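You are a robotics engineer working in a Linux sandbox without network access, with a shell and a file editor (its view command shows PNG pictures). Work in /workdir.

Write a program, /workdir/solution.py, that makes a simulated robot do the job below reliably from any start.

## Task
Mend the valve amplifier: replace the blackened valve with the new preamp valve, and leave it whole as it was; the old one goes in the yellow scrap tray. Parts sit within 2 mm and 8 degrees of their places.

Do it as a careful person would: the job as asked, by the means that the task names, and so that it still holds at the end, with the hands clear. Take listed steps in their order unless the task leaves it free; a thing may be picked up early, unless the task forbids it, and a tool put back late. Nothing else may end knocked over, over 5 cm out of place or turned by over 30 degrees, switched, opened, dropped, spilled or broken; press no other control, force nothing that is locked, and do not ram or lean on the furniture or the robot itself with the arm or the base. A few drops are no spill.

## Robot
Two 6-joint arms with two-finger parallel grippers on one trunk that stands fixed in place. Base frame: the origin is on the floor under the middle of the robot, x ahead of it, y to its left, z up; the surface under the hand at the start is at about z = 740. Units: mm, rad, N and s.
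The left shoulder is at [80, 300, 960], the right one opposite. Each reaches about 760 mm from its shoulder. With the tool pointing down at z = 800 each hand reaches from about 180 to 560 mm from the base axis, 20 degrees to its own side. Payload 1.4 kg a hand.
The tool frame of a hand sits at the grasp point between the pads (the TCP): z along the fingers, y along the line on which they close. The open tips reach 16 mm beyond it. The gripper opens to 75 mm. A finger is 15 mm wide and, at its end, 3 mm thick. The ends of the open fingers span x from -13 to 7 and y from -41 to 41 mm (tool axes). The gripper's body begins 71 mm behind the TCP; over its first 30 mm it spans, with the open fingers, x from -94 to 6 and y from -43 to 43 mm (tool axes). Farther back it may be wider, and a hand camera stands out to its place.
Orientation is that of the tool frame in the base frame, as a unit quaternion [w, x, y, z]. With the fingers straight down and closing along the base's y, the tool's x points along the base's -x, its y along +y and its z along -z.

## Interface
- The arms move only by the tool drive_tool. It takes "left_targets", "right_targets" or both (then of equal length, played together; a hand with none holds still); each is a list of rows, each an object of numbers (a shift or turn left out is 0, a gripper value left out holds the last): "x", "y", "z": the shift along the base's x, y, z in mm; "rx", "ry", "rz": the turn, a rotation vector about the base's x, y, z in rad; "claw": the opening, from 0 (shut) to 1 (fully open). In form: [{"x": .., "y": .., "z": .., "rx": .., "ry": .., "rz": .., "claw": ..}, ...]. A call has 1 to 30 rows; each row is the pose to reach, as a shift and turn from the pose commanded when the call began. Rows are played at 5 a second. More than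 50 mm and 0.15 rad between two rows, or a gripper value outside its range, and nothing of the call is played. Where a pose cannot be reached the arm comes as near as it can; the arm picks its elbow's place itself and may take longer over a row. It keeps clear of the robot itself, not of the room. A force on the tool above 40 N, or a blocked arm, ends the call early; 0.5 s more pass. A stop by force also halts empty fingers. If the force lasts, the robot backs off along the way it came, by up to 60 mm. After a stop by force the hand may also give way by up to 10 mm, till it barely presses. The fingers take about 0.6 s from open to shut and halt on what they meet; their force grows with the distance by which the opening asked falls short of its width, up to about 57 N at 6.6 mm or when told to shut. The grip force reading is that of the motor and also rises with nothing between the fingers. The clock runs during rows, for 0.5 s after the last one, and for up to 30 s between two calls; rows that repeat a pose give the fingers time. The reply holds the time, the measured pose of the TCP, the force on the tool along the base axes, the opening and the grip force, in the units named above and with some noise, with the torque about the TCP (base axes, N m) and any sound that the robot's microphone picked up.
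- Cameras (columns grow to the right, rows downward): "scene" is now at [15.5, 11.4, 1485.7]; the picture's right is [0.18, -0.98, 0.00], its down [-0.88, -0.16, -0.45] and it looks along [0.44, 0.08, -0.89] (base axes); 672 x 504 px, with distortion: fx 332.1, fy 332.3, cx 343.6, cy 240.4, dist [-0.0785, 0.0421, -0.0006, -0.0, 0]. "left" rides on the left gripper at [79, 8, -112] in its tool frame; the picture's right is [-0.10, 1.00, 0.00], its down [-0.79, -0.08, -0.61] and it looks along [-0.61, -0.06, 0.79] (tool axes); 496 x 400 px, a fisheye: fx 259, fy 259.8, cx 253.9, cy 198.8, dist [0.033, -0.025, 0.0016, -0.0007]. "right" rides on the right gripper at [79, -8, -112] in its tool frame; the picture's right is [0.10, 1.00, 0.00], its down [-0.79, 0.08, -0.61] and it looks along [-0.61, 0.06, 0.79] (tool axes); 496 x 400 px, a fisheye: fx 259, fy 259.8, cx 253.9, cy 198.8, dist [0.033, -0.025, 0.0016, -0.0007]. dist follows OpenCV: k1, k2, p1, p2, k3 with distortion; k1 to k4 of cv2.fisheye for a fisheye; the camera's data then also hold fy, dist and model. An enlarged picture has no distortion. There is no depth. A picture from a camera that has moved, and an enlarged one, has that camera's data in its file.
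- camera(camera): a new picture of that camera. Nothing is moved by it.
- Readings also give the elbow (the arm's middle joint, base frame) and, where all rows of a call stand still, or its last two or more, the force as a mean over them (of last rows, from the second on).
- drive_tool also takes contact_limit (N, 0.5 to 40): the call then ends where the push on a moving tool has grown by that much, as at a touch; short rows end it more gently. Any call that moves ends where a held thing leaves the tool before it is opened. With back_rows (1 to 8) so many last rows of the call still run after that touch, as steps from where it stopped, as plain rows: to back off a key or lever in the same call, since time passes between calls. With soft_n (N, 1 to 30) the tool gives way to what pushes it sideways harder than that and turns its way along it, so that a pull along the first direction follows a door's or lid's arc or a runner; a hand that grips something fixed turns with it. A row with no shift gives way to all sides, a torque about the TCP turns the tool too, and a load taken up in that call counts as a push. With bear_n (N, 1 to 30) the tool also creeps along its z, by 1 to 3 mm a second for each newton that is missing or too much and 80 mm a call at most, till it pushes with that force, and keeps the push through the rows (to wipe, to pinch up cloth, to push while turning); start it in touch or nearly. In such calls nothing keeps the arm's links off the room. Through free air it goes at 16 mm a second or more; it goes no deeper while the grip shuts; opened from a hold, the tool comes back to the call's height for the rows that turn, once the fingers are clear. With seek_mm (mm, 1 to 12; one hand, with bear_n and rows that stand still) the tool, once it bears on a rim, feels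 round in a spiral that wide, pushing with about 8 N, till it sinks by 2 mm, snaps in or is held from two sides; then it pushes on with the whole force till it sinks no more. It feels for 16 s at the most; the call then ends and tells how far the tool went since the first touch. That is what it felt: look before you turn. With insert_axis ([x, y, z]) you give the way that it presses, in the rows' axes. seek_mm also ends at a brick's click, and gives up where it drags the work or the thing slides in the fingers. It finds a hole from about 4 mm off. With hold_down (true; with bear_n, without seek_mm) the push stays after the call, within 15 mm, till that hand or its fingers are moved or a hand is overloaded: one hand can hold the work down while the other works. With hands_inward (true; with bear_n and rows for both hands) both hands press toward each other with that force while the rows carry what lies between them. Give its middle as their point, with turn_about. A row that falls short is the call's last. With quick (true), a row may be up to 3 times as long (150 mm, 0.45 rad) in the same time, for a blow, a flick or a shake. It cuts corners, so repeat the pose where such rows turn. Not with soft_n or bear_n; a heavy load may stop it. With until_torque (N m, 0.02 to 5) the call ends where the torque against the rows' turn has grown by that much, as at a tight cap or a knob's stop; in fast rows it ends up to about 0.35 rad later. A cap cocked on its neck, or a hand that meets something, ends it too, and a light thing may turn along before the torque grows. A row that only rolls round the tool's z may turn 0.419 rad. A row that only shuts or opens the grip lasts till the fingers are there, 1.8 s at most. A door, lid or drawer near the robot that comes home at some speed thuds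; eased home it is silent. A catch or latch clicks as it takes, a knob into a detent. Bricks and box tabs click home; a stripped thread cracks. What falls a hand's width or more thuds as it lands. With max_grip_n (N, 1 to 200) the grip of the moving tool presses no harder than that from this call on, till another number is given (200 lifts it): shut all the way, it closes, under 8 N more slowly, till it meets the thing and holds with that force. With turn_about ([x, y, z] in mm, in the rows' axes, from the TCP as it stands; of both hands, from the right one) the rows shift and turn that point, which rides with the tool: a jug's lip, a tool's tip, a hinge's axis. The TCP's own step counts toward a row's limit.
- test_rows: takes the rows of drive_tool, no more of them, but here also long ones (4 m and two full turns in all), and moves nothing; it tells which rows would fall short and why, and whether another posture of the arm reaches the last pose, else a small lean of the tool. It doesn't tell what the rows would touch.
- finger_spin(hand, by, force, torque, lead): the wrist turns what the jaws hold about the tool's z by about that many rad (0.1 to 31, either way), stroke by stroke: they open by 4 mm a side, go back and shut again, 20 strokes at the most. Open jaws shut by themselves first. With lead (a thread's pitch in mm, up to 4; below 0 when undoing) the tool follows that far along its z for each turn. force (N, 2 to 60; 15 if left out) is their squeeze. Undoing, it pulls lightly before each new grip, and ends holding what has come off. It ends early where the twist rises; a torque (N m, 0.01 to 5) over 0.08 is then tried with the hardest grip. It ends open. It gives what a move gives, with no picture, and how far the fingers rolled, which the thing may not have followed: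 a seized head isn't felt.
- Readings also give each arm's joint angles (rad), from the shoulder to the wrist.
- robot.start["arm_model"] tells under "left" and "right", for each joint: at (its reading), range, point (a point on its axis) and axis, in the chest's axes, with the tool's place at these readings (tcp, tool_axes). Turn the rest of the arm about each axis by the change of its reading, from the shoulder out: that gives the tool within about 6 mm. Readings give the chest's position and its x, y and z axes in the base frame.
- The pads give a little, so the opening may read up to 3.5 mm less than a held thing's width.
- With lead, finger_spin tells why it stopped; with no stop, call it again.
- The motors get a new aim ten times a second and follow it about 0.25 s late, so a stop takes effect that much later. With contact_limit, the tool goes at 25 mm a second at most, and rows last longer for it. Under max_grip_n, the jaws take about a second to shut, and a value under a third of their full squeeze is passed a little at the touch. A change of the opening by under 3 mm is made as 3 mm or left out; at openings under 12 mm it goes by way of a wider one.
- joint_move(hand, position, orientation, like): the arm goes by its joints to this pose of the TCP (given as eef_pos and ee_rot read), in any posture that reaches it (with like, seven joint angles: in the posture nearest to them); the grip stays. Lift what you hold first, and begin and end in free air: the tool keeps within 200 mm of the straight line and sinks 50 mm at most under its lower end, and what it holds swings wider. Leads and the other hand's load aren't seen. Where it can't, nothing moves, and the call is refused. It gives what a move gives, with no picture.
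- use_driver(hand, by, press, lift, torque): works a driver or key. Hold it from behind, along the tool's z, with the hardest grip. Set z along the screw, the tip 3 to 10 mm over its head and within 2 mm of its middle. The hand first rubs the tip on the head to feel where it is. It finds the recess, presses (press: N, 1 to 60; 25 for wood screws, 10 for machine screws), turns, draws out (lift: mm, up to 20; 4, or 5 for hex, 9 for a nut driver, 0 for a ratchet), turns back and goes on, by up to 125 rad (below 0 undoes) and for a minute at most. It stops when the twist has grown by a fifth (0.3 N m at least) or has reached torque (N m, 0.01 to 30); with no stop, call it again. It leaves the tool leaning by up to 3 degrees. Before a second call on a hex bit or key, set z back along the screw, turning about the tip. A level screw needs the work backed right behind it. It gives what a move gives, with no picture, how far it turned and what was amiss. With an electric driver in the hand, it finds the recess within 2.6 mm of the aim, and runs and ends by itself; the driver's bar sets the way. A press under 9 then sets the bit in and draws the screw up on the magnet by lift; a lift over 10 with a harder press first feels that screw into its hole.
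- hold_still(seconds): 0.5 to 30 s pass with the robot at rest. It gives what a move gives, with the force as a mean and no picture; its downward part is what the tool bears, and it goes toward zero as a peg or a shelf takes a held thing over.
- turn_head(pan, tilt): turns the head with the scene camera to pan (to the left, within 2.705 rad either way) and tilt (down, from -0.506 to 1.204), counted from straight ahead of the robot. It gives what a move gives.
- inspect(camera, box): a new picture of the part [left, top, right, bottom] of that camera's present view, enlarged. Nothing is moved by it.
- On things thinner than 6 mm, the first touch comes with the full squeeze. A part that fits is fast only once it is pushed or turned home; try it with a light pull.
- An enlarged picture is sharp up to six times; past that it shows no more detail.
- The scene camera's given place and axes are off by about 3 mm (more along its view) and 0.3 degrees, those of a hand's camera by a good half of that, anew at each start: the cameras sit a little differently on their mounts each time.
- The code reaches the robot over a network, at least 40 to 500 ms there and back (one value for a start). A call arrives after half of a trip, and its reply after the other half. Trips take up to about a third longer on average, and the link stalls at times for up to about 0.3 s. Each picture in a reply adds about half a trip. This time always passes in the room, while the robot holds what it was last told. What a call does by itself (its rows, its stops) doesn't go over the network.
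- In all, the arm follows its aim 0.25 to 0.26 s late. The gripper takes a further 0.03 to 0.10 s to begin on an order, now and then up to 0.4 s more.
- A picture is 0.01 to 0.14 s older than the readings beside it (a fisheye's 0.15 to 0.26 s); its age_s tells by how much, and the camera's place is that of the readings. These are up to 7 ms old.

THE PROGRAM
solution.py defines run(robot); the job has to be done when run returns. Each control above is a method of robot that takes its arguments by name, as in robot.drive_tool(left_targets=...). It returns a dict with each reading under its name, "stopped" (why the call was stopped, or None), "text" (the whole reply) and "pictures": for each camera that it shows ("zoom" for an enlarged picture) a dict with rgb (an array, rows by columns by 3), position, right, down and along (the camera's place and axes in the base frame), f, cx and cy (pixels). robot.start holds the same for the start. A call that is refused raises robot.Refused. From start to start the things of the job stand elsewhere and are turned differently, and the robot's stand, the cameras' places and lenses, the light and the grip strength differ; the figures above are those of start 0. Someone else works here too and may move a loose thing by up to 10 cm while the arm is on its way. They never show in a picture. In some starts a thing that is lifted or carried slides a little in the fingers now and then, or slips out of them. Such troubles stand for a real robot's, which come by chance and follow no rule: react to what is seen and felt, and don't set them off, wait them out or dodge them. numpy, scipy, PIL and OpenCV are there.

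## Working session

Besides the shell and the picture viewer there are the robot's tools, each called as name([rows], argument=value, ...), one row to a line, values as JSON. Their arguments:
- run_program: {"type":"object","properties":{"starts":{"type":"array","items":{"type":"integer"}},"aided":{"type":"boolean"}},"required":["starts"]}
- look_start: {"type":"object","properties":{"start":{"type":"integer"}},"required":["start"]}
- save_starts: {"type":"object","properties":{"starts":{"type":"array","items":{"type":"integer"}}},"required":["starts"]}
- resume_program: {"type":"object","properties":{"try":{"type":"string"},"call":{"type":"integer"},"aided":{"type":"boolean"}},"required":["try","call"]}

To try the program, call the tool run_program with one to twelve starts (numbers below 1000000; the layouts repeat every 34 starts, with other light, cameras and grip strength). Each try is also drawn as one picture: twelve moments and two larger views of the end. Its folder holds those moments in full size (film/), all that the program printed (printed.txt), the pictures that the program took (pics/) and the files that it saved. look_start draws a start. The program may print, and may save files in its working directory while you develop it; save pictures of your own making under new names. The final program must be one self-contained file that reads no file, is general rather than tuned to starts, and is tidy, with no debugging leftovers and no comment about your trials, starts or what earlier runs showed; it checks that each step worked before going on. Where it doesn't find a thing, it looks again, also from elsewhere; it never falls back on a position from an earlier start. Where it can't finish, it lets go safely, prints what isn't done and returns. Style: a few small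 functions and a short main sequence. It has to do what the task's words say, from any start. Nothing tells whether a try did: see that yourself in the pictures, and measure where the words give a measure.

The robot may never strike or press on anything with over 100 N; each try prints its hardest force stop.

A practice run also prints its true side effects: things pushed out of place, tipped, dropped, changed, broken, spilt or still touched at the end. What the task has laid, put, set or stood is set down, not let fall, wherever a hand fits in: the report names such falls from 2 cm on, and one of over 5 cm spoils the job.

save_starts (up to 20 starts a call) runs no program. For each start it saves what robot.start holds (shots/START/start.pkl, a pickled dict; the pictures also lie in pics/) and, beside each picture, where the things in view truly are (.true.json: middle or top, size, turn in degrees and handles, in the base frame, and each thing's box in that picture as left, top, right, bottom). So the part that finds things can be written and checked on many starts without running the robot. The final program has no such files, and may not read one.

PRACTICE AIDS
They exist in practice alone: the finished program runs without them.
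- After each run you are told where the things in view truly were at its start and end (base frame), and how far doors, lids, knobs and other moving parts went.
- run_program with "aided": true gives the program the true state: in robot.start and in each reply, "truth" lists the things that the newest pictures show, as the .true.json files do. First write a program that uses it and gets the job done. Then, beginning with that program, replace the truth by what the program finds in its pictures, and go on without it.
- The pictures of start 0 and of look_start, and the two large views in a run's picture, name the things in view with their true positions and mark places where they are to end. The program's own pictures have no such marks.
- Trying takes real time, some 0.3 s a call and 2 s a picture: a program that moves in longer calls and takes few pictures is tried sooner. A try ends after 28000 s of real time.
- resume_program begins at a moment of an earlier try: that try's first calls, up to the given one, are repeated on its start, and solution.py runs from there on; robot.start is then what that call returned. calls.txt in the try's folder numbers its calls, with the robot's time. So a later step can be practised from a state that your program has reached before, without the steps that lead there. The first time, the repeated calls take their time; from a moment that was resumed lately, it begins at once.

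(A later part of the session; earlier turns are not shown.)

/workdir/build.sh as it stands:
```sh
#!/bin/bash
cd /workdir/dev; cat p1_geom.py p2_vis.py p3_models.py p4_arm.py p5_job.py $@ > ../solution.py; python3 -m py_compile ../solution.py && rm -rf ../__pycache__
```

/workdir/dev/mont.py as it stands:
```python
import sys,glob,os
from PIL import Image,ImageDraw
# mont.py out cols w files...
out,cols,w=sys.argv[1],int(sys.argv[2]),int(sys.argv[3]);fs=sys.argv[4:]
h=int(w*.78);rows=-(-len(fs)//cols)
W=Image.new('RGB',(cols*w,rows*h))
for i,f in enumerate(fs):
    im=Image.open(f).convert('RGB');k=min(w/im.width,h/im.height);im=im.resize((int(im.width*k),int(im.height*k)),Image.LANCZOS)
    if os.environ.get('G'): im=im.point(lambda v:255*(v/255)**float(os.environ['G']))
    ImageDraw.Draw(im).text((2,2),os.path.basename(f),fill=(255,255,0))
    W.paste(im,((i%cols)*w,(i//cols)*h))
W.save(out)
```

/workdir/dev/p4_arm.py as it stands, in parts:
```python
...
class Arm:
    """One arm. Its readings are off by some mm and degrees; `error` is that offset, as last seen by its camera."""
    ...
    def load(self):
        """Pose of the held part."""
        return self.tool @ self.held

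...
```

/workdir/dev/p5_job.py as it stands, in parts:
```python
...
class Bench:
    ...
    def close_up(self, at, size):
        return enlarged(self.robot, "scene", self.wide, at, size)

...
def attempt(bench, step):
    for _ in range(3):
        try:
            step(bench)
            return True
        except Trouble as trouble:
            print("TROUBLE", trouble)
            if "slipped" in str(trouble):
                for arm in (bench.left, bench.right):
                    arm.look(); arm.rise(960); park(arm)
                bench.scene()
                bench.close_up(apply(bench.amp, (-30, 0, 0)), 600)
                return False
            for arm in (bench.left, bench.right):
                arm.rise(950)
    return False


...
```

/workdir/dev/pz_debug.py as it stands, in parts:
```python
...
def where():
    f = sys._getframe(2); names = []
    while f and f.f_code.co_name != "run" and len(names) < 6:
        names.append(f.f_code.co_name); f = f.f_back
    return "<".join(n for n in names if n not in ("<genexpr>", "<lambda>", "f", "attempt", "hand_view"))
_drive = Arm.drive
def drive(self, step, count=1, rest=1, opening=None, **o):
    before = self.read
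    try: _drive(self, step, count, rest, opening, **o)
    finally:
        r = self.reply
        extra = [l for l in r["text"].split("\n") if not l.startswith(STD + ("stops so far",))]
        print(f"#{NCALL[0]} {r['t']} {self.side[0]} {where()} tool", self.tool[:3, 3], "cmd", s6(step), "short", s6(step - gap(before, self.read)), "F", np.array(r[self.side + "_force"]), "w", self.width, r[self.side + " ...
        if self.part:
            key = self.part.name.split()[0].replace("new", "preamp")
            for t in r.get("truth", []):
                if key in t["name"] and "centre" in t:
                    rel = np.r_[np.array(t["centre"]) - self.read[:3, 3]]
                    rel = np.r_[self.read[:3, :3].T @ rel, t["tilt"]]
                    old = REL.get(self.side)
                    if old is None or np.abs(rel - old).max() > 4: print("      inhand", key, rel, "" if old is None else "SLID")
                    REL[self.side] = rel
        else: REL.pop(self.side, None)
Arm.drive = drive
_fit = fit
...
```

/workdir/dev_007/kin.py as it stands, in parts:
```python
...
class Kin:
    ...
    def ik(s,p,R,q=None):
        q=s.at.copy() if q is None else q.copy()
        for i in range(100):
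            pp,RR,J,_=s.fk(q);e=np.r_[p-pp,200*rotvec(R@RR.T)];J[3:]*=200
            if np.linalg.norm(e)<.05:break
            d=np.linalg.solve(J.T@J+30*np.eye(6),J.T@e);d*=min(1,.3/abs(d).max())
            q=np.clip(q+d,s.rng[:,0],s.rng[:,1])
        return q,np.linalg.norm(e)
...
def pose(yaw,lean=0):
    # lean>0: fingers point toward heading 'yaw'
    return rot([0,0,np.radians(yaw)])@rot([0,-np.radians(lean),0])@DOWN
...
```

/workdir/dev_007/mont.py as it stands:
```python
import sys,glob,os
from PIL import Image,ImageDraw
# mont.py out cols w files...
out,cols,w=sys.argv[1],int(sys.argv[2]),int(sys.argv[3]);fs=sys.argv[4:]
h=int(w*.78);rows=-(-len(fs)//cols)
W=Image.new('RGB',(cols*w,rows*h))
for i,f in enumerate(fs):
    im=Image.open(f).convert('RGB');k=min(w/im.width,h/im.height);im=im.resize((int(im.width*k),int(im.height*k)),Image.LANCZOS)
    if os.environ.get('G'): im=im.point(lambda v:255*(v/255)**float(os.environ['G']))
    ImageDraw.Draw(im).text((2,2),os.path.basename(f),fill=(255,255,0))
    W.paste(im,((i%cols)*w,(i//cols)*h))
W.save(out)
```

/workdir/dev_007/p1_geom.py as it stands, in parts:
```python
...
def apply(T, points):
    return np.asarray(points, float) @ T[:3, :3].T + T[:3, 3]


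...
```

View /workdir/pics/a.png

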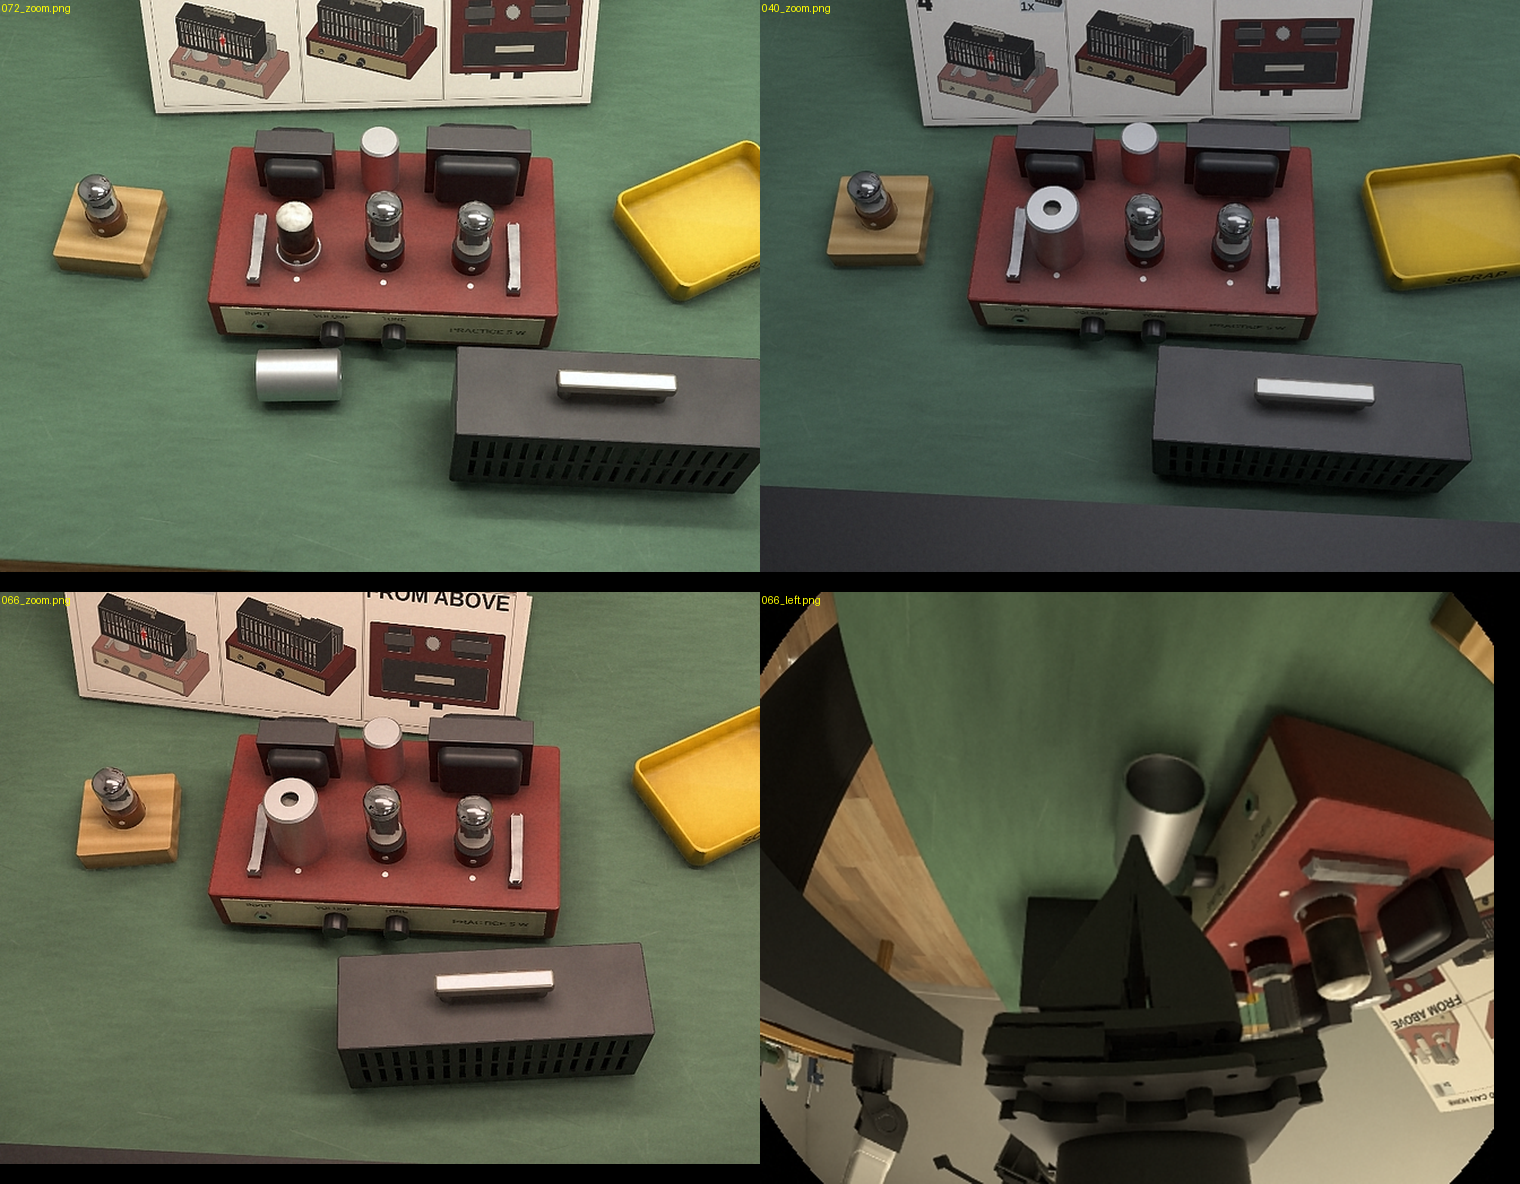

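```bash
cd /workdir && cat dev/kin.py dev/clear.py; python3 - <<'E'
import pickle,glob
s=pickle.load(open(sorted(glob.glob('/workdir/shots/*/start.pkl'))[0],'rb'))
import json;print(json.dumps(s['arm_model']['left'])[:1500])
E
grep -h "joints allow" runs/015_start36/*.txt | head -3; grep -h "out of reach" runs/015_start36/printed.txt | cut -c150-800; grep -h "test_rows" runs/*/calls.txt | head -3
```

```text
import numpy as np, pickle
from scipy.spatial.transform import Rotation as Rot
def rot(v): return Rot.from_rotvec(v).as_matrix()
def rotvec(R): return Rot.from_matrix(R).as_rotvec()
class Kin:
    def __init__(s,start,hand):
        m=start['arm_model'][hand]; c=np.array(start['chest position'])
        k=[0,1,3,4,5,6]
        s.at=np.array(m['at'])[k]; s.rng=np.array(m['range'])[k]; s.pt=np.array(m['point'])[k]+c; s.ax=np.array(m['axis'])[k]
        s.ax/=np.linalg.norm(s.ax,axis=1)[:,None]
        s.p=np.array(m['tcp'])+c; s.R=Rot.from_matrix(np.array(m['tool_axes']).T).as_matrix()
    def fk(s,q):
        R=np.eye(3);t=np.zeros(3);A=[];P=[]
        for i in range(6):
            a=R@s.ax[i];p=R@s.pt[i]+t;A.append(a);P.append(p)
            Q=rot(a*(q[i]-s.at[i]));R=Q@R;t=Q@(t-p)+p
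        p=R@s.p+t;A=np.array(A);P=np.array(P)
        return p,R@s.R,np.vstack([np.cross(A,p-P).T,A.T]),P
    def ik(s,p,R,q=None):
        q=s.at.copy() if q is None else q.copy()
        for i in range(100):
            pp,RR,J,_=s.fk(q);e=np.r_[p-pp,200*rotvec(R@RR.T)];J[3:]*=200
            if np.linalg.norm(e)<.05:break
            d=np.linalg.solve(J.T@J+30*np.eye(6),J.T@e);d*=min(1,.3/abs(d).max())
            q=np.clip(q+d,s.rng[:,0],s.rng[:,1])
        return q,np.linalg.norm(e)
DOWN=np.diag([-1.,1,-1])
def pose(yaw,lean=0):
    # lean>0: fingers point toward heading 'yaw'
    return rot([0,0,np.radians(yaw)])@rot([0,-np.radians(lean),0])@DOWN
if __name__=='__main__':
    st=pickle.load(open('shots/0/start.pkl','rb'));L=Kin(st,'left');Rr=Kin(st,'right')
    np.set_printoptions(precision=2,suppress=True,linewidth=150)
    def ok(K,p,R):
        q,e=K.ik(np.array(p,float),R)
        m=min((q-K.rng[:,0]).min(),(K.rng[:,1]-q).min())
        return f'{m:.2f}' if e<.5 else ' -- '
    amps=[(377,-20),(377,130),(427,-20),(427,80),(477,30),(477,80),(477,-20),(477,130)]
    print(amps)
    for name,K,yaw in(('L',L,-90),('R',Rr,90),('L',L,90),('R',Rr,-90)):
      for lean in(-30,0,15,30,45,60):
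        print('cage',name,yaw,lean,[ok(K,(x,y,912),pose(yaw,lean))+'/'+ok(K,(x,y,1005),pose(yaw,lean)) for x,y in amps])
    for name,K,yaws in(('L',L,(0,-30)),('R',Rr,(30,45,60))):
     for yaw in yaws:
      for lean in(0,15,30,45,60):
        print('can',name,yaw,lean,[ok(K,(x,y+70,845),pose(yaw,lean))+'/'+ok(K,(x,y+70,925),pose(yaw,lean)) for x,y in amps])
import sys;sys.path.insert(0,'dev')
from kin import *
st=pickle.load(open('shots/0/start.pkl','rb'));K=Kin(st,'right')
print(K.rng)
def pts():
    P=[]
    for (cx,cy,r,h) in ((0,-70,16,76),(0,-140,16,68)):
        for z in np.arange(20,h+.1,2):
            rr=r if z<h-10 else r*np.sqrt(max(0,1-((z-h+10)/10.01)**2))
            for a in np.arange(0,6.28,.2):P.append((cx+rr*np.cos(a),cy+rr*np.sin(a),z))
    return np.array(P)
P=pts()
def clear(hd,lean,h=45,op=42):
    R=pose(hd,lean);L=(P-[0,0,h])@R
    x,y,z=L.T
    hw=op/2+3+(16-np.clip(z,-63,16))*.26
    d1=np.sqrt(np.maximum(x-7,0)**2+np.maximum(abs(y)-hw,0)**2+np.maximum(z-16,0)**2)
    d2=np.linalg.norm(L-[79,-8,-112],axis=1)-30
    return min(d1.min(),d2.min())
amps=[(x,y) for x in(377,427,477) for y in(-20,30,80,130)]
def marg(p,R):
    q,e=K.ik(np.array(p,float),R)
    return min((q-K.rng[:,0]).min(),(K.rng[:,1]-q).min()) if e<.5 else -1
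print(amps)
for hd in(0,10,20,25,30,40,50,60,70):
  for lean in(25,35,45,55,65):
    c=clear(hd,lean)
    m=[min(marg((x+8,y+78,z),pose(hd,lean)) for z in(847,915)) for x,y in amps]
    if c>3 and max(m)>0: print(hd,lean,f'{c:4.0f}',' '.join(f'{v:.2f}' if v>0 else ' -- ' for v in m))
{"at": [-0.00122, 0.47072, 0.0, 1.61862, 1.04336, 1.56416, -0.01065], "range": [[-2.58309, 3.01942], [-1.53589, 2.05949], [0.0, 0.0], [0.03491, 3.05433], [-1.53589, 1.53589], [0.03491, 3.10669], [-2.05949, 2.05949]], "point": [[60.0, 300.0, -40.9], [80.0, 300.0, 0.0], [80.0, 300.0, 0.0], [199.7, 300.1, 235.3], [442.3, 300.4, 166.0], [482.4, 300.5, 92.3], [443.2, 300.2, 56.7]], "axis": [[0.0, 0.0, -1.0], [-0.0011, 1.0, 0.0], [0.0, 0.0, 0.0], [-0.0011, 1.0, 0.0], [-0.0011, 1.0, 0.0], [1.0, 0.0011, 0.0089], [-0.0089, 0.0066, 0.9999]], "slides": [false, false, false, false, false, false, false], "tcp": [400.4, 299.8, -74.7], "tool_axes": [[-0.9999, 0.0096, -0.0089], [0.0096, 0.9999, -0.0065], [0.0089, -0.0066, -0.9999]]}
 -0.1 -0.6] w 44.0 0.1 right hand out of reach, approached as far as the arm can: row 8 (row 8: the arm can't take that pose from this posture; short by 7.0 mm and 0.0 rad)
.5 -0. ] F [ 1.   0.  -0.1] w 44.0 0.1 right hand out of reach, approached as far as the arm can: row 1 (row 1: the arm can't take that pose from this posture; short by 8.0 mm and 0.0 rad)
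```

```bash
cd /workdir && cat > dev/t2.py <<'E'
import sys;sys.path.insert(0,'dev')
from kin import *
st=pickle.load(open('shots/0/start.pkl','rb'));L=Kin(st,'left');R=Kin(st,'right')
def marg(K,p,Rm):
    q,e=K.ik(np.array(p,float),Rm)
    return min((q-K.rng[:,0]).min(),(K.rng[:,1]-q).min()) if e<.5 else -1
def row(K,pts,hd,lean,zs): 
    m=[min(marg(K,(x,y,z),pose(hd,lean)) for z in zs) for x,y in pts]
    return ' '.join(f'{v:.2f}' if v>0 else ' -- ' for v in m)
pts=[(277,230),(277,380),(327,280),(377,230),(377,380),(423,214),(423,380),(480,300),(529,220),(529,380)]
print(pts)
for hd in (0,-45,-70,-90,45,90):
  for lean in (-50,-35,0,40,55):
    print(f'{hd:4d}{lean:4d}',row(L,pts,hd,lean,(760,840)))
print('right, tray'); pts=[(435,-200),(484,-270),(540,-190),(570,-213),(587,-268),(620,-300)];print(pts)
for lean in (15,20,25,30,35,45):
    print(lean,row(R,pts,10,lean,(770,)),'|',row(R,pts,10,lean,(860,)),'|',row(R,pts,10,lean,(950,)))
E
python3 dev/t2.py
```

```text
[(277, 230), (277, 380), (327, 280), (377, 230), (377, 380), (423, 214), (423, 380), (480, 300), (529, 220), (529, 380)]
   0 -50  --   --   --   --   --   --   --   --   --   -- 
   0 -35 0.23 0.23 0.09  --   --   --   --   --   --   -- 
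   0   0 0.70 0.71 0.76 0.67 0.67 0.57 0.57 0.42 0.07 0.07
   0  40 0.05 0.07 0.17 0.42 0.43 0.62 0.61 0.82 1.10 1.10
   0  55  --   --   --  0.22 0.24 0.42 0.41 0.59 0.82 0.82
 -45 -50 0.02 0.27  --   --   --   --   --   --   --   -- 
 -45 -35 0.25 0.46 0.22  --  0.21  --  0.04  --   --   -- 
 -45   0 0.69 0.62 0.77 0.68 0.70 0.58 0.61 0.46 0.16 0.24
 -45  40 0.09 0.41 0.33 0.50 0.72 0.70 0.90 1.00 1.10 0.93
 -45  55  --  0.37 0.21 0.33 0.60 0.52 0.63 0.77 0.92 0.68
 -70 -50 0.17 0.55 0.20  --  0.34  --  0.21  --   --   -- 
 -70 -35 0.38 0.69 0.41 0.20 0.52 0.02 0.41 0.02  --   -- 
 -70   0 0.64 0.55 0.78 0.70 0.72 0.61 0.65 0.51 0.26 0.33
 -70  40 0.28 0.09 0.55 0.70 0.33 0.90 0.40 0.72 0.89 0.47
 -70  55 0.24  --  0.48 0.61 0.09 0.63 0.20 0.58 0.63 0.39
 -90 -50 0.34 0.63 0.46 0.23 0.70 0.08 0.69 0.26  --  0.40
 -90 -35 0.52 0.53 0.62 0.43 0.68 0.31 0.66 0.42  --  0.46
 -90   0 0.59 0.32 0.72 0.72 0.38 0.64 0.39 0.55 0.34 0.40
 -90  40 0.47  --  0.23 0.48  --  0.54  --  0.27 0.45  -- 
 -90  55 0.17  --   --  0.27  --  0.37  --  0.06 0.37  -- 
  45 -50 0.25 0.00 0.04  --   --   --   --   --   --   -- 
  45 -35 0.45 0.24 0.27 0.20  --  0.04  --   --   --   -- 
  45   0 0.62 0.71 0.77 0.70 0.68 0.61 0.58 0.46 0.24 0.16
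  45  40 0.38 0.09 0.40 0.69 0.50 0.89 0.70 1.00 0.93 1.10
  45  55 0.41  --  0.32 0.61 0.33 0.62 0.52 0.77 0.68 0.92
  90 -50 0.66 0.31 0.60 0.70 0.20 0.68 0.11 0.26 0.40  -- 
  90 -35 0.55 0.50 0.72 0.72 0.41 0.64 0.33 0.42 0.46  -- 
  90   0 0.37 0.61 0.58 0.41 0.72 0.37 0.64 0.55 0.40 0.34
  90  40  --  0.46 0.06  --  0.52  --  0.51 0.26  --  0.45
  90  55  --  0.24  --   --  0.32  --  0.34 0.06  --  0.37
right, tray
[(435, -200), (484, -270), (540, -190), (570, -213), (587, -268), (620, -300)]
15 1.16 1.06 0.85 0.74 0.67  --  | 0.85 0.78 0.57 0.44 0.35  --  | 0.51 0.44 0.15  --   --   -- 
20 1.07 1.21 1.02 0.93 0.88 0.67 | 0.98 0.92 0.75 0.65 0.60  --  | 0.64 0.58 0.39 0.22  --   -- 
25 0.96 1.15 1.19 1.11 1.06 0.92 | 1.09 1.06 0.91 0.84 0.79 0.63 | 0.77 0.72 0.58 0.48 0.42  -- 
30 0.86 1.04 1.28 1.20 1.16 1.03 | 0.98 1.16 1.07 1.01 0.97 0.84 | 0.89 0.86 0.75 0.68 0.63 0.44
35 0.77 0.94 1.28 1.24 1.21 1.09 | 0.88 1.05 1.23 1.17 1.14 1.03 | 1.02 1.00 0.91 0.85 0.82 0.69
45 0.60 0.76 1.08 1.21 1.27 1.17 | 0.69 0.84 1.16 1.28 1.35 1.35 | 0.91 1.05 1.22 1.18 1.16 1.08
```

```bash
cd /workdir && cat > dev/py_drop.py <<'E'
# ---- practice only: let a part fall on its way, to rehearse the recovery
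DROP_CHOICES = [("shield can", 1), ("shield can", 2), ("blackened valve", 1), ("new valve", 1), ("new valve", 1)]
DROP = {}
_drive2 = Arm.drive
def drive2(self, step, count=1, rest=1, opening=None, **o):
    if not DROP:
        rng = np.random.default_rng(int(self.robot.start["pictures"]["scene"]["rgb"][::7, ::7].astype(int).sum()) + DROP_SEED)
        name, nth = DROP_CHOICES[rng.integers(len(DROP_CHOICES))]
        span = {"shield can": 330, "blackened valve": 600, "new valve": 300, "cage": 430}[name]
        DROP.update(name=name, nth=nth, at=rng.uniform(40, span), way=0, was=False, done=False)
        print("DROP PLAN", DROP)
    mine = bool(self.part and self.part.name == DROP["name"])
    if mine and not DROP["was"]: DROP["nth"] -= 1; DROP["way"] = 0
    DROP["was"] = mine
    length = np.linalg.norm(step[:3])
    if mine and DROP["nth"] == 0 and not DROP["done"]:
        if DROP["way"] + length > DROP["at"]:
            DROP["done"] = True
            share = (DROP["at"] - DROP["way"]) / length
            _drive2(self, step * share, max(1, int(np.ceil(count * share))), 1)
            print("DROPPING", DROP["name"], "at", self.load[:3, 3])
            rows = [dict(claw=min(1, (self.width + 14) / 75))] * 4
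            r = self.robot.drive_tool(**{self.side + "_targets": rows}); print([l for l in r["text"].split("\n") if "heard" in l])
            rows = [dict(claw=0.0, z=0.0)] * 3
            self.robot.drive_tool(**{self.side + "_targets": rows})
            return _drive2(self, step * 0, 1, 1)
        DROP["way"] += length
    return _drive2(self, step, count, rest, opening, **o)
Arm.drive = drive2
DROP_SEED = 0
E
python3 - <<'E'
s=open('/workdir/dev/pz_debug.py').read()
a=s.index('        if self.part:\n            key');b=s.index('Arm.drive = drive')
s=s[:a]+s[b:]
s=s.replace('"f", "attempt", "hand_view")','"f", "attempt", "hand_view", "drive2")')
open('/workdir/dev/pz_debug.py','w').write(s)
s=open('/workdir/dev/p5_job.py').read()
s=s.replace('''                bench.close_up(apply(bench.amp, (-30, 0, 0)), 600)
''','''                bench.close_up(apply(bench.amp, (-30, 0, 0)), 760)
                print(bench.robot.test_rows(left_targets=[dict(x=100., y=0, z=-150., ry=0.9), dict(x=-100., y=0, z=-150., ry=0.), dict(x=500., y=0, z=0, ry=0.)]))
''')
open('/workdir/dev/p5_job.py','w').write(s)
E
./build.sh pz_debug.py py_drop.py
```

```text
(no output)
```

run_program(starts=[0,1,4,5,7,8,10,11,13,14,16,17], aided=true)

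```text
start 0: the program ran to its end; ended at 111 s after 60 calls; force stops 0; side effects: none; picture: runs/016_start0/film.png
truly, at the start (base frame, mm): valve cage middle [427.0, 30.0, 861.0], turned -90.0 degrees; preamp valve middle [483.0, 269.0, 784.0], turned -90.0 degrees; power valve middle [427.0, 30.0, 833.0], turned -90.0 degrees; rectifier valve middle [427.0, -40.0, 829.0], turned -90.0 degrees; shield can middle [427.0, 100.0, 835.0], turned -90.0 degrees; yellow scrap tray top [492.0, -245.0, 744.0], turned -86.0 degrees; valve stand middle [483.0, 269.0, 752.0], turned -90.0 degrees; yellow scrap tray middle [492.0, -245.0, 755.0], turned -86.0 degrees; valve amplifier middle [450.0, 30.0, 800.0], turned -90.0 degrees; leaflet middle [729.0, 22.0, 873.0], turned -74.0 degrees
truly, at the end (base frame, mm): valve cage middle [304.0, -135.0, 799.0], turned -90.0 degrees; preamp valve middle [483.0, 269.0, 784.0], turned -90.0 degrees; power valve middle [427.0, 30.0, 833.0], turned -90.0 degrees; rectifier valve middle [427.0, -40.0, 829.0], turned -90.0 degrees; shield can middle [362.0, 331.0, 760.0], turned 165.0 degrees; blackened valve middle [427.0, 100.0, 824.0], turned -90.0 degrees; yellow scrap tray top [492.0, -245.0, 744.0], turned -86.0 degrees; valve stand middle [483.0, 269.0, 752.0], turned -90.0 degrees; yellow scrap tray middle [492.0, -245.0, 755.0], turned -86.0 degrees

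start 1: the program ran to its end; ended at 156 s after 96 calls; force stops 0; side effects: va worn was dropped, not set down; picture: runs/016_start1/film.png
truly, at the start (base frame, mm): valve cage middle [377.0, 80.0, 861.0], turned -90.0 degrees; preamp valve middle [430.0, 327.0, 784.0], turned -87.0 degrees; rectifier valve middle [377.0, 10.0, 829.0], turned -90.0 degrees; shield can middle [377.0, 150.0, 835.0], turned -90.0 degrees; yellow scrap tray top [440.0, -190.0, 744.0], turned -90.0 degrees; valve stand middle [430.0, 327.0, 752.0], turned -87.0 degrees; yellow scrap tray middle [440.0, -190.0, 755.0], turned -90.0 degrees; valve amplifier middle [400.0, 80.0, 800.0], turned -90.0 degrees; leaflet middle [679.0, -17.0, 873.0], turned -109.0 degrees
truly, at the end (base frame, mm): valve cage middle [251.0, -89.0, 799.0], turned -90.0 degrees; preamp valve middle [430.0, 327.0, 784.0], turned -87.0 degrees; power valve middle [377.0, 80.0, 833.0], turned -90.0 degrees; rectifier valve middle [377.0, 10.0, 829.0], turned -90.0 degrees; shield can middle [264.0, 189.0, 773.0], turned -160.0 degrees; blackened valve middle [470.0, -195.0, 773.0], turned -68.0 degrees; yellow scrap tray top [441.0, -190.0, 744.0], turned -90.0 degrees; valve stand middle [430.0, 327.0, 752.0], turned -87.0 degrees; yellow scrap tray middle [441.0, -190.0, 755.0], turned -90.0 degrees; valve amplifier middle [400.0, 80.0, 800.0], turned -90.0 degrees

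start 4: the program ran to its end; ended at 100 s after 61 calls; force stops 0; side effects: va shield on the floor; picture: runs/016_start4/film.png
truly, at the start (base frame, mm): valve cage middle [477.0, 80.0, 861.0], turned -90.0 degrees; preamp valve middle [529.0, 319.0, 784.0], turned -86.0 degrees; power valve middle [477.0, 80.0, 833.0], turned -90.0 degrees; rectifier valve middle [477.0, 10.0, 829.0], turned -90.0 degrees; shield can middle [477.0, 150.0, 835.0], turned -90.0 degrees; yellow scrap tray top [540.0, -190.0, 744.0], turned -90.0 degrees; valve stand middle [529.0, 319.0, 752.0], turned -86.0 degrees; yellow scrap tray middle [540.0, -190.0, 755.0], turned -90.0 degrees; valve amplifier middle [500.0, 80.0, 800.0], turned -90.0 degrees; leaflet middle [759.0, -25.0, 873.0], turned -76.0 degrees
truly, at the end (base frame, mm): valve cage middle [346.0, -87.0, 799.0], turned -90.0 degrees; preamp valve middle [529.0, 319.0, 784.0], turned -86.0 degrees; power valve middle [477.0, 80.0, 833.0], turned -90.0 degrees; rectifier valve middle [477.0, 10.0, 829.0], turned -90.0 degrees; blackened valve middle [477.0, 150.0, 824.0], turned -90.0 degrees; yellow scrap tray top [540.0, -190.0, 744.0], turned -90.0 degrees; valve stand middle [529.0, 319.0, 752.0], turned -86.0 degrees; yellow scrap tray middle [540.0, -190.0, 755.0], turned -90.0 degrees

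start 5: the program ran to its end; ended at 92 s after 63 calls; force stops 0; side effects: none; picture: runs/016_start5/film.png
truly, at the start (base frame, mm): valve cage middle [427.0, 80.0, 861.0], turned -90.0 degrees; preamp valve middle [477.0, 309.0, 784.0], turned -57.0 degrees; power valve middle [427.0, 80.0, 833.0], turned -90.0 degrees; rectifier valve middle [427.0, 10.0, 829.0], turned -90.0 degrees; shield can middle [427.0, 150.0, 835.0], turned -90.0 degrees; yellow scrap tray top [487.0, -216.0, 744.0], turned -80.0 degrees; valve stand middle [477.0, 309.0, 752.0], turned -57.0 degrees; yellow scrap tray middle [487.0, -216.0, 755.0], turned -80.0 degrees; valve amplifier middle [450.0, 80.0, 800.0], turned -90.0 degrees; leaflet middle [706.0, 43.0, 873.0], turned -79.0 degrees
truly, at the end (base frame, mm): valve cage middle [291.0, -97.0, 799.0], turned -89.0 degrees; preamp valve middle [477.0, 309.0, 784.0], turned -57.0 degrees; power valve middle [427.0, 80.0, 833.0], turned -90.0 degrees; rectifier valve middle [427.0, 10.0, 829.0], turned -90.0 degrees; shield can middle [315.0, 240.0, 760.0], turned -158.0 degrees; blackened valve middle [427.0, 150.0, 824.0], turned -90.0 degrees; yellow scrap tray top [487.0, -216.0, 744.0], turned -80.0 degrees; valve stand middle [477.0, 309.0, 752.0], turned -57.0 degrees; yellow scrap tray middle [487.0, -216.0, 755.0], turned -80.0 degrees; valve amplifier middle [450.0, 80.0, 800.0], turned -90.0 degrees

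start 7: the program ran to its end; ended at 92 s after 57 calls; force stops 0; side effects: none; picture: runs/016_start7/film.png
truly, at the start (base frame, mm): valve cage middle [427.0, 80.0, 861.0], turned -90.0 degrees; preamp valve middle [480.0, 310.0, 784.0], turned -90.0 degrees; power valve middle [427.0, 80.0, 833.0], turned -90.0 degrees; rectifier valve middle [427.0, 10.0, 829.0], turned -90.0 degrees; shield can middle [427.0, 150.0, 835.0], turned -90.0 degrees; yellow scrap tray top [511.0, -185.0, 744.0], turned -92.0 degrees; valve stand middle [480.0, 310.0, 752.0], turned -90.0 degrees; yellow scrap tray middle [511.0, -185.0, 755.0], turned -92.0 degrees; valve amplifier middle [450.0, 80.0, 800.0], turned -90.0 degrees; leaflet middle [717.0, 93.0, 873.0], turned -96.0 degrees
truly, at the end (base frame, mm): valve cage middle [293.0, -91.0, 799.0], turned -89.0 degrees; preamp valve middle [480.0, 310.0, 784.0], turned -90.0 degrees; power valve middle [427.0, 80.0, 833.0], turned -90.0 degrees; rectifier valve middle [427.0, 10.0, 829.0], turned -90.0 degrees; shield can middle [294.0, 102.0, 760.0], turned -114.0 degrees; blackened valve middle [427.0, 150.0, 824.0], turned -90.0 degrees; yellow scrap tray top [511.0, -185.0, 744.0], turned -92.0 degrees; valve stand middle [480.0, 310.0, 752.0], turned -90.0 degrees; yellow scrap tray middle [511.0, -185.0, 755.0], turned -92.0 degrees; valve amplifier middle [450.0, 80.0, 800.0], turned -90.0 degrees

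start 8: the program ran to its end; ended at 48 s after 31 calls; force stops 0; side effects: none; picture: runs/016_start8/film.png
truly, at the start (base frame, mm): valve cage middle [377.0, 30.0, 861.0], turned -90.0 degrees; preamp valve middle [425.0, 276.0, 784.0], turned -96.0 degrees; power valve middle [377.0, 30.0, 833.0], turned -90.0 degrees; rectifier valve middle [377.0, -40.0, 829.0], turned -90.0 degrees; shield can middle [377.0, 100.0, 835.0], turned -90.0 degrees; yellow scrap tray top [442.0, -253.0, 744.0], turned -93.0 degrees; valve stand middle [425.0, 276.0, 752.0], turned -96.0 degrees; yellow scrap tray middle [442.0, -253.0, 755.0], turned -93.0 degrees; valve amplifier middle [400.0, 30.0, 800.0], turned -90.0 degrees; leaflet middle [667.0, 29.0, 873.0], turned -80.0 degrees
truly, at the end (base frame, mm): valve cage middle [209.0, -68.0, 799.0], turned -86.0 degrees; preamp valve middle [425.0, 276.0, 784.0], turned -96.0 degrees; power valve middle [377.0, 30.0, 833.0], turned -90.0 degrees; rectifier valve middle [377.0, -40.0, 829.0], turned -90.0 degrees; shield can middle [377.0, 100.0, 835.0], turned -90.0 degrees; blackened valve middle [377.0, 100.0, 824.0], turned -90.0 degrees; yellow scrap tray top [442.0, -253.0, 744.0], turned -93.0 degrees; valve stand middle [425.0, 276.0, 752.0], turned -96.0 degrees; yellow scrap tray middle [442.0, -253.0, 755.0], turned -93.0 degrees; valve amplifier middle [400.0, 30.0, 800.0], turned -90.0 degrees

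start 10: the program ran to its end; ended at 233 s after 125 calls; force stops 0; side effects: none; picture: runs/016_start10/film.png
truly, at the start (base frame, mm): valve cage middle [427.0, 30.0, 861.0], turned -90.0 degrees; preamp valve middle [474.0, 288.0, 784.0], turned -84.0 degrees; power valve middle [427.0, 30.0, 833.0], turned -90.0 degrees; rectifier valve middle [427.0, -40.0, 829.0], turned -90.0 degrees; shield can middle [427.0, 100.0, 835.0], turned -90.0 degrees; yellow scrap tray top [484.0, -222.0, 744.0], turned -97.0 degrees; valve stand middle [474.0, 288.0, 752.0], turned -84.0 degrees; yellow scrap tray middle [484.0, -222.0, 755.0], turned -97.0 degrees; valve amplifier middle [450.0, 30.0, 800.0], turned -90.0 degrees; leaflet middle [696.0, -60.0, 873.0], turned -81.0 degrees
truly, at the end (base frame, mm): valve cage middle [283.0, -145.0, 799.0], turned -90.0 degrees; preamp valve middle [508.0, 217.0, 756.0], turned -140.0 degrees; power valve middle [427.0, 30.0, 833.0], turned -90.0 degrees; rectifier valve middle [427.0, -40.0, 829.0], turned -90.0 degrees; shield can middle [313.0, 140.0, 773.0], turned -164.0 degrees; blackened valve middle [487.0, -222.0, 760.0], turned -79.0 degrees; yellow scrap tray top [484.0, -222.0, 744.0], turned -97.0 degrees; valve stand middle [473.0, 288.0, 752.0], turned -84.0 degrees; yellow scrap tray middle [484.0, -222.0, 755.0], turned -97.0 degrees

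start 11: the program ran to its end; ended at 207 s after 125 calls; force stops 0; side effects: none; picture: runs/016_start11/film.png
truly, at the start (base frame, mm): valve cage middle [477.0, 80.0, 861.0], turned -90.0 degrees; preamp valve middle [524.0, 309.0, 784.0], turned -86.0 degrees; power valve middle [477.0, 80.0, 833.0], turned -90.0 degrees; rectifier valve middle [477.0, 10.0, 829.0], turned -90.0 degrees; shield can middle [477.0, 150.0, 835.0], turned -90.0 degrees; yellow scrap tray top [570.0, -213.0, 744.0], turned -106.0 degrees; valve stand middle [524.0, 309.0, 752.0], turned -86.0 degrees; yellow scrap tray middle [570.0, -213.0, 755.0], turned -106.0 degrees; valve amplifier middle [500.0, 80.0, 800.0], turned -90.0 degrees; leaflet middle [740.0, 139.0, 873.0], turned -98.0 degrees
truly, at the end (base frame, mm): valve cage middle [344.0, -93.0, 799.0], turned -89.0 degrees; preamp valve middle [452.0, 241.0, 756.0], turned -98.0 degrees; power valve middle [477.0, 80.0, 833.0], turned -90.0 degrees; rectifier valve middle [477.0, 10.0, 829.0], turned -90.0 degrees; shield can middle [363.0, 190.0, 773.0], turned -163.0 degrees; blackened valve middle [568.0, -212.0, 760.0], turned -78.0 degrees; yellow scrap tray top [570.0, -213.0, 744.0], turned -106.0 degrees; valve stand middle [525.0, 309.0, 752.0], turned -86.0 degrees; yellow scrap tray middle [570.0, -213.0, 755.0], turned -106.0 degrees

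start 13: the program ran to its end; ended at 182 s after 119 calls; force stops 0; side effects: none; picture: runs/016_start13/film.png
truly, at the start (base frame, mm): valve cage middle [377.0, 80.0, 861.0], turned -90.0 degrees; preamp valve middle [430.0, 310.0, 784.0], turned -90.0 degrees; power valve middle [377.0, 80.0, 833.0], turned -90.0 degrees; rectifier valve middle [377.0, 10.0, 829.0], turned -90.0 degrees; shield can middle [377.0, 150.0, 835.0], turned -90.0 degrees; yellow scrap tray top [435.0, -201.0, 744.0], turned -89.0 degrees; valve stand middle [430.0, 310.0, 752.0], turned -90.0 degrees; yellow scrap tray middle [435.0, -201.0, 755.0], turned -89.0 degrees; valve amplifier middle [400.0, 80.0, 800.0], turned -90.0 degrees; leaflet middle [644.0, -23.0, 873.0], turned -80.0 degrees
truly, at the end (base frame, mm): valve cage middle [252.0, -86.0, 799.0], turned -90.0 degrees; preamp valve middle [477.0, 443.0, 756.0], turned -5.0 degrees; power valve middle [377.0, 80.0, 833.0], turned -90.0 degrees; rectifier valve middle [377.0, 10.0, 829.0], turned -90.0 degrees; shield can middle [262.0, 189.0, 773.0], turned -160.0 degrees; blackened valve middle [440.0, -197.0, 760.0], turned -81.0 degrees; yellow scrap tray top [435.0, -201.0, 744.0], turned -89.0 degrees; valve stand middle [431.0, 313.0, 752.0], turned -90.0 degrees; yellow scrap tray middle [435.0, -201.0, 755.0], turned -89.0 degrees; valve amplifier middle [400.0, 80.0, 800.0], turned -90.0 degrees

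start 14: the program ran to its end; ended at 201 s after 115 calls; force stops 0; side effects: none; picture: runs/016_start14/film.png
truly, at the start (base frame, mm): valve cage middle [427.0, 30.0, 861.0], turned -90.0 degrees; preamp valve middle [477.0, 279.0, 784.0], turned -87.0 degrees; power valve middle [427.0, 30.0, 833.0], turned -90.0 degrees; rectifier valve middle [427.0, -40.0, 829.0], turned -90.0 degrees; shield can middle [427.0, 100.0, 835.0], turned -90.0 degrees; yellow scrap tray top [488.0, -266.0, 744.0], turned -91.0 degrees; valve stand middle [477.0, 279.0, 752.0], turned -87.0 degrees; yellow scrap tray middle [488.0, -266.0, 755.0], turned -91.0 degrees; valve amplifier middle [450.0, 30.0, 800.0], turned -90.0 degrees; leaflet middle [740.0, 5.0, 873.0], turned -74.0 degrees
truly, at the end (base frame, mm): valve cage middle [296.0, -141.0, 799.0], turned -90.0 degrees; preamp valve middle [444.0, 164.0, 838.0], turned -90.0 degrees; power valve middle [427.0, 30.0, 833.0], turned -90.0 degrees; rectifier valve middle [427.0, -40.0, 829.0], turned -90.0 degrees; shield can middle [314.0, 141.0, 773.0], turned -162.0 degrees; blackened valve middle [486.0, -257.0, 759.0], turned -78.0 degrees; yellow scrap tray top [488.0, -266.0, 744.0], turned -91.0 degrees; valve stand middle [477.0, 280.0, 752.0], turned -87.0 degrees; yellow scrap tray middle [488.0, -266.0, 755.0], turned -91.0 degrees

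start 16: the program ran to its end; ended at 161 s after 102 calls; force stops 0; side effects: none; picture: runs/016_start16/film.png
truly, at the start (base frame, mm): valve cage middle [377.0, 80.0, 861.0], turned -90.0 degrees; preamp valve middle [425.0, 318.0, 784.0], turned -88.0 degrees; power valve middle [377.0, 80.0, 833.0], turned -90.0 degrees; rectifier valve middle [377.0, 10.0, 829.0], turned -90.0 degrees; shield can middle [377.0, 150.0, 835.0], turned -90.0 degrees; yellow scrap tray top [436.0, -211.0, 744.0], turned -87.0 degrees; valve stand middle [425.0, 318.0, 752.0], turned -88.0 degrees; yellow scrap tray middle [436.0, -211.0, 755.0], turned -87.0 degrees; valve amplifier middle [400.0, 80.0, 800.0], turned -90.0 degrees; leaflet middle [648.0, 39.0, 873.0], turned -80.0 degrees
truly, at the end (base frame, mm): valve cage middle [236.0, -95.0, 799.0], turned -90.0 degrees; preamp valve middle [425.0, 318.0, 784.0], turned -88.0 degrees; power valve middle [377.0, 80.0, 833.0], turned -90.0 degrees; rectifier valve middle [377.0, 10.0, 829.0], turned -90.0 degrees; shield can middle [264.0, 191.0, 773.0], turned -163.0 degrees; blackened valve middle [377.0, 150.0, 825.0], turned -88.0 degrees; yellow scrap tray top [436.0, -211.0, 744.0], turned -87.0 degrees; valve stand middle [425.0, 318.0, 752.0], turned -88.0 degrees; yellow scrap tray middle [436.0, -211.0, 755.0], turned -87.0 degrees; valve amplifier middle [400.0, 80.0, 800.0], turned -90.0 degrees

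start 17: the program ran to its end; ended at 96 s after 55 calls; force stops 0; side effects: va cage is still touched; picture: runs/016_start17/film.png
truly, at the start (base frame, mm): valve cage middle [427.0, 30.0, 861.0], turned -90.0 degrees; preamp valve middle [478.0, 303.0, 784.0], turned -91.0 degrees; power valve middle [427.0, 30.0, 833.0], turned -90.0 degrees; rectifier valve middle [427.0, -40.0, 829.0], turned -90.0 degrees; shield can middle [427.0, 100.0, 835.0], turned -90.0 degrees; yellow scrap tray top [513.0, -267.0, 744.0], turned -90.0 degrees; valve stand middle [478.0, 303.0, 752.0], turned -91.0 degrees; yellow scrap tray middle [513.0, -267.0, 755.0], turned -90.0 degrees; valve amplifier middle [450.0, 30.0, 800.0], turned -90.0 degrees; leaflet middle [724.0, -51.0, 873.0], turned -103.0 degrees
truly, at the end (base frame, mm): valve cage middle [297.0, -113.0, 839.0], turned -89.0 degrees; power valve middle [427.0, 30.0, 833.0], turned -90.0 degrees; rectifier valve middle [427.0, -40.0, 829.0], turned -90.0 degrees; shield can middle [427.0, 100.0, 835.0], turned -90.0 degrees; yellow scrap tray top [513.0, -267.0, 744.0], turned -90.0 degrees; valve amplifier middle [450.0, 30.0, 800.0], turned -90.0 degrees; yellow scrap tray middle [513.0, -267.0, 755.0], turned -90.0 degrees; leaflet middle [724.0, -51.0, 873.0], turned -103.0 degrees
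```

```bash
cd /workdir; for s in 0 1 4 5 7 8 10 11 13 14 16 17; do echo "--- $s"; grep -A1 -E "DROPPING" runs/016_start$s/printed.txt | cut -c1-150; grep -B1 "TROUBLE" runs/016_start$s/printed.txt | grep -v "^--"| sed -E 's/ short \[[^]]*\]//; s/ +/ /g' | cut -c1-170 | head -4; done; tail -n 3 runs/016_start0/printed.txt | cut -c1-1800; python3 dev/mont.py pics/a.png 3 600 $(for s in 0 1 5 7 8 10 11 13 14; do ls runs/016_start$s/pics/*zoom.png | tail -1; done)
```

```text
--- 0
DROPPING shield can at [311.7 141.7 860.4]
['heard: thud']
#53 101.8 l move<travel<can_off tool [314.9 138.7 894.6] cmd [-0. 0. -0. -0. 0. -0.] F [-1.5 -0.1 0.3] w 0.0 43.8
TROUBLE the shield can slipped out of the left hand
--- 1
DROPPING blackened valve at [ 407.9 -196.5  837.2]
[]
#89 148.7 r move<scrap_old_valve tool [ 439.9 -191. 870.6] cmd [ 0. 0. -0. -0. 0. 0.] F [-0.7 -0.6 1. ] w 0.0 0.0
TROUBLE the blackened valve slipped out of the right hand
--- 4
DROPPING shield can at [461.3 152.  878.9]
['heard: thud, thud, thud']
#54 92.4 l move<travel<can_off tool [461.8 150.4 914.1] cmd [-0. 0. 0. 0. 0. -0.] F [-0.1 0. -0.1] w 0.0 42.3
TROUBLE the shield can slipped out of the left hand
--- 5
DROPPING shield can at [303.3 189.  890.7]
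['heard: thud']
#56 86.5 l move<travel<can_off tool [306.6 187.9 925.1] cmd [-0. 0. -0. -0. 0. -0.] F [-3.4 -0.6 -0.6] w 0.0 44.4
TROUBLE the shield can slipped out of the left hand
--- 7
DROPPING shield can at [403.6 162.5 894.6]
['heard: thud']
#50 85.2 l move<travel<can_off tool [405.6 161. 928.7] cmd [-0. 0. -0. -0. 0. -0.] F [ 0.5 0.1 -0.1] w 0.0 26.8
TROUBLE the shield can slipped out of the left hand
--- 8
#25 41.5 l move<set_down<cage_off tool [247.4 -95.5 957.2] cmd [ 2.8 -113.4 -115.5 -1.1 -0.2 0.9] F [-0.5 0.1 2. ] w 0.0 42.6 heard: thud stopped in row 7 (left hand): th
TROUBLE the cage slipped out of the left hand
--- 10
DROPPING new valve at [464.9 240.7 865. ]
[]
#118 224.1 l move<travel<fit_new_valve tool [464.2 241.6 906.6] cmd [-0. -0. -0. -0. 0. -0.] F [ 4.2 -0.8 0.4] w 0.0 16.7
TROUBLE the new valve slipped out of the left hand
--- 11
DROPPING new valve at [505.9 260.3 861.5]
[]
#118 199.5 l move<travel<fit_new_valve tool [506.9 260.5 902.4] cmd [-0. -0. -0. -0. -0. -0.] F [-0.3 -0.2 0.9] w 0.0 39.5
TROUBLE the new valve slipped out of the left hand
--- 13
DROPPING new valve at [419.9 300.6 864. ]
[]
#112 176.7 l move<travel<fit_new_valve tool [420.4 300.1 903.7] cmd [-0. -0. 0. 0. 0. 0.] F [ 0.2 -0.2 -1.4] w 0.0 15.5
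TROUBLE the new valve slipped out of the left hand
--- 14
DROPPING new valve at [448.9 168.8 862.6]
[]
#108 192.6 l move<travel<fit_new_valve tool [448. 168. 903.1] cmd [-0. -0. 0. 0. 0. -0.] F [-0.9 0. -0.1] w 0.0 17.1
TROUBLE the new valve slipped out of the left hand
--- 16
DROPPING blackened valve at [378.2 146.4 876.2]
[]
 fit17 anchor<take<take_off<scrap_old_valve pose [382.3 76.5 810.7 -0.3 0.8 1.1] d [ 3.3 1.9 3.8 -0.3 0.8 0.9] share 0.57 n 69
TROUBLE the right hand's camera does not make out the amplifier
#94 151.7 r move<lift<take_off<scrap_old_valve tool [381.5 146.2 923.5] cmd [ 0. -0. 0. 0. -0. -0.] F [ 1.2 1.6 -1. ] w 0.0 0.0
TROUBLE the blackened valve slipped out of the right hand
--- 17
#31 52.8 l lower<set_down<cage_off tool [ 290.6 -143.3 872.4] cmd [-1.1 1.4 -3. 0.5 0.1 -0.1] F [ 2.6 -0.4 5.3] w 13.8 49.5
TROUBLE something is under the cage
#39 68.3 l lower<set_down<cage_off tool [ 290.7 -143.1 872.1] cmd [-0.7 1.1 -3. 0.4 0.2 -0.1] F [0.5 0.6 4.1] w 13.8 50.0
TROUBLE something is under the cage
#56 108.9 l move<travel<park tool [267.5 420.3 951.4] cmd [-46.4 282.8  -7.3  -4.4   3.5  74.7] short [ 2.5 -0.3 -1.4 -0.5 -0.3  0.7] F [-1.8 -0.8 -1.4] w 0.0 43.9
{'stopped': None, 'text': "left hand would fall short: row 2, 3 (row 2: the arm would meet the robot's body; short by 24.0 mm and 0.105 rad; no clear posture reaches the last pose from here)", 'left hand would fall short': "row 2, 3 (row 2: the arm would meet the robot's body; short by 24.0 mm and 0.105 rad; no clear posture reaches the last pose from here)", 'truth': [{'name': 'valve cage', 'centre': [304.0, -135.0, 799.0], 'size': [224.0, 72.0, 118.0], 'yaw': -90.0, 'tilt': 0, 'foot_top_z': [740.0, 858.0]}, {'name': 'preamp valve', 'centre': [483.0, 269.0, 784.0], 'size': [31.0, 31.0, 72.0], 'yaw':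 -90.0, 'tilt': 0, 'foot_top_z': [748.0, 820.0]}, {'name': 'power valve', 'centre': [427.0, 30.0, 833.0], 'size': [31.0, 31.0, 90.0], 'yaw': -90.0, 'tilt': 0, 'foot_top_z': [788.0, 878.0]}, {'name': 'rectifier valve', 'centre': [427.0, -40.0, 829.0], 'size': [31.0, 31.0, 82.0], 'yaw': -90.0, 'tilt': 0, 'foot_top_z': [788.0, 870.0]}, {'name': 'shield can', 'centre': [362.0, 331.0, 760.0], 'size': [41.0, 41.0, 66.0], 'yaw': 165.0, 'tilt': 90, 'foot_top_z': [732.0, 789.0]}, {'name': 'blackened valve', 'centre': [427.0, 100.0, 824.0], 'size': [31.0, 31.0, 72.0], 'yaw': -90.0, 'tilt': 0, 'foot_top_z': [788.0, 860.0]}, {'name': 'yellow scrap tray', 'top': [492.0, -245.0, 744.0], 'size': [140.0, 100.0], 'yaw': -86.0}, {'name': 'valve stand', 'centre': [483.0, 269.0, 752.0], 'size': [80.0, 80.0, 24.0], 'yaw': -90.0, 'tilt': 0, 'foot_top_z': [740.0, 764.0]}, {'name': 'yellow scrap tray', 'centre': [492.0, -245.0, 755.0], 'size': [150.0, 110.0, 30.0], 'yaw': -86.0, 'tilt': 0, 'foot_top_z': [740.0, 770.0]}], 'pictures': {}}
                                                                                                                                                                                                                                                                                                                                                                                                                                                                                                                                                                                                                                                                                                                                                                                                                                                                                                                                                                                                                                                                                                                                                                                                                                                                                                                                                                                                                           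                                                                                                                                                                                                                                                                                                                                                                                                                                             
```

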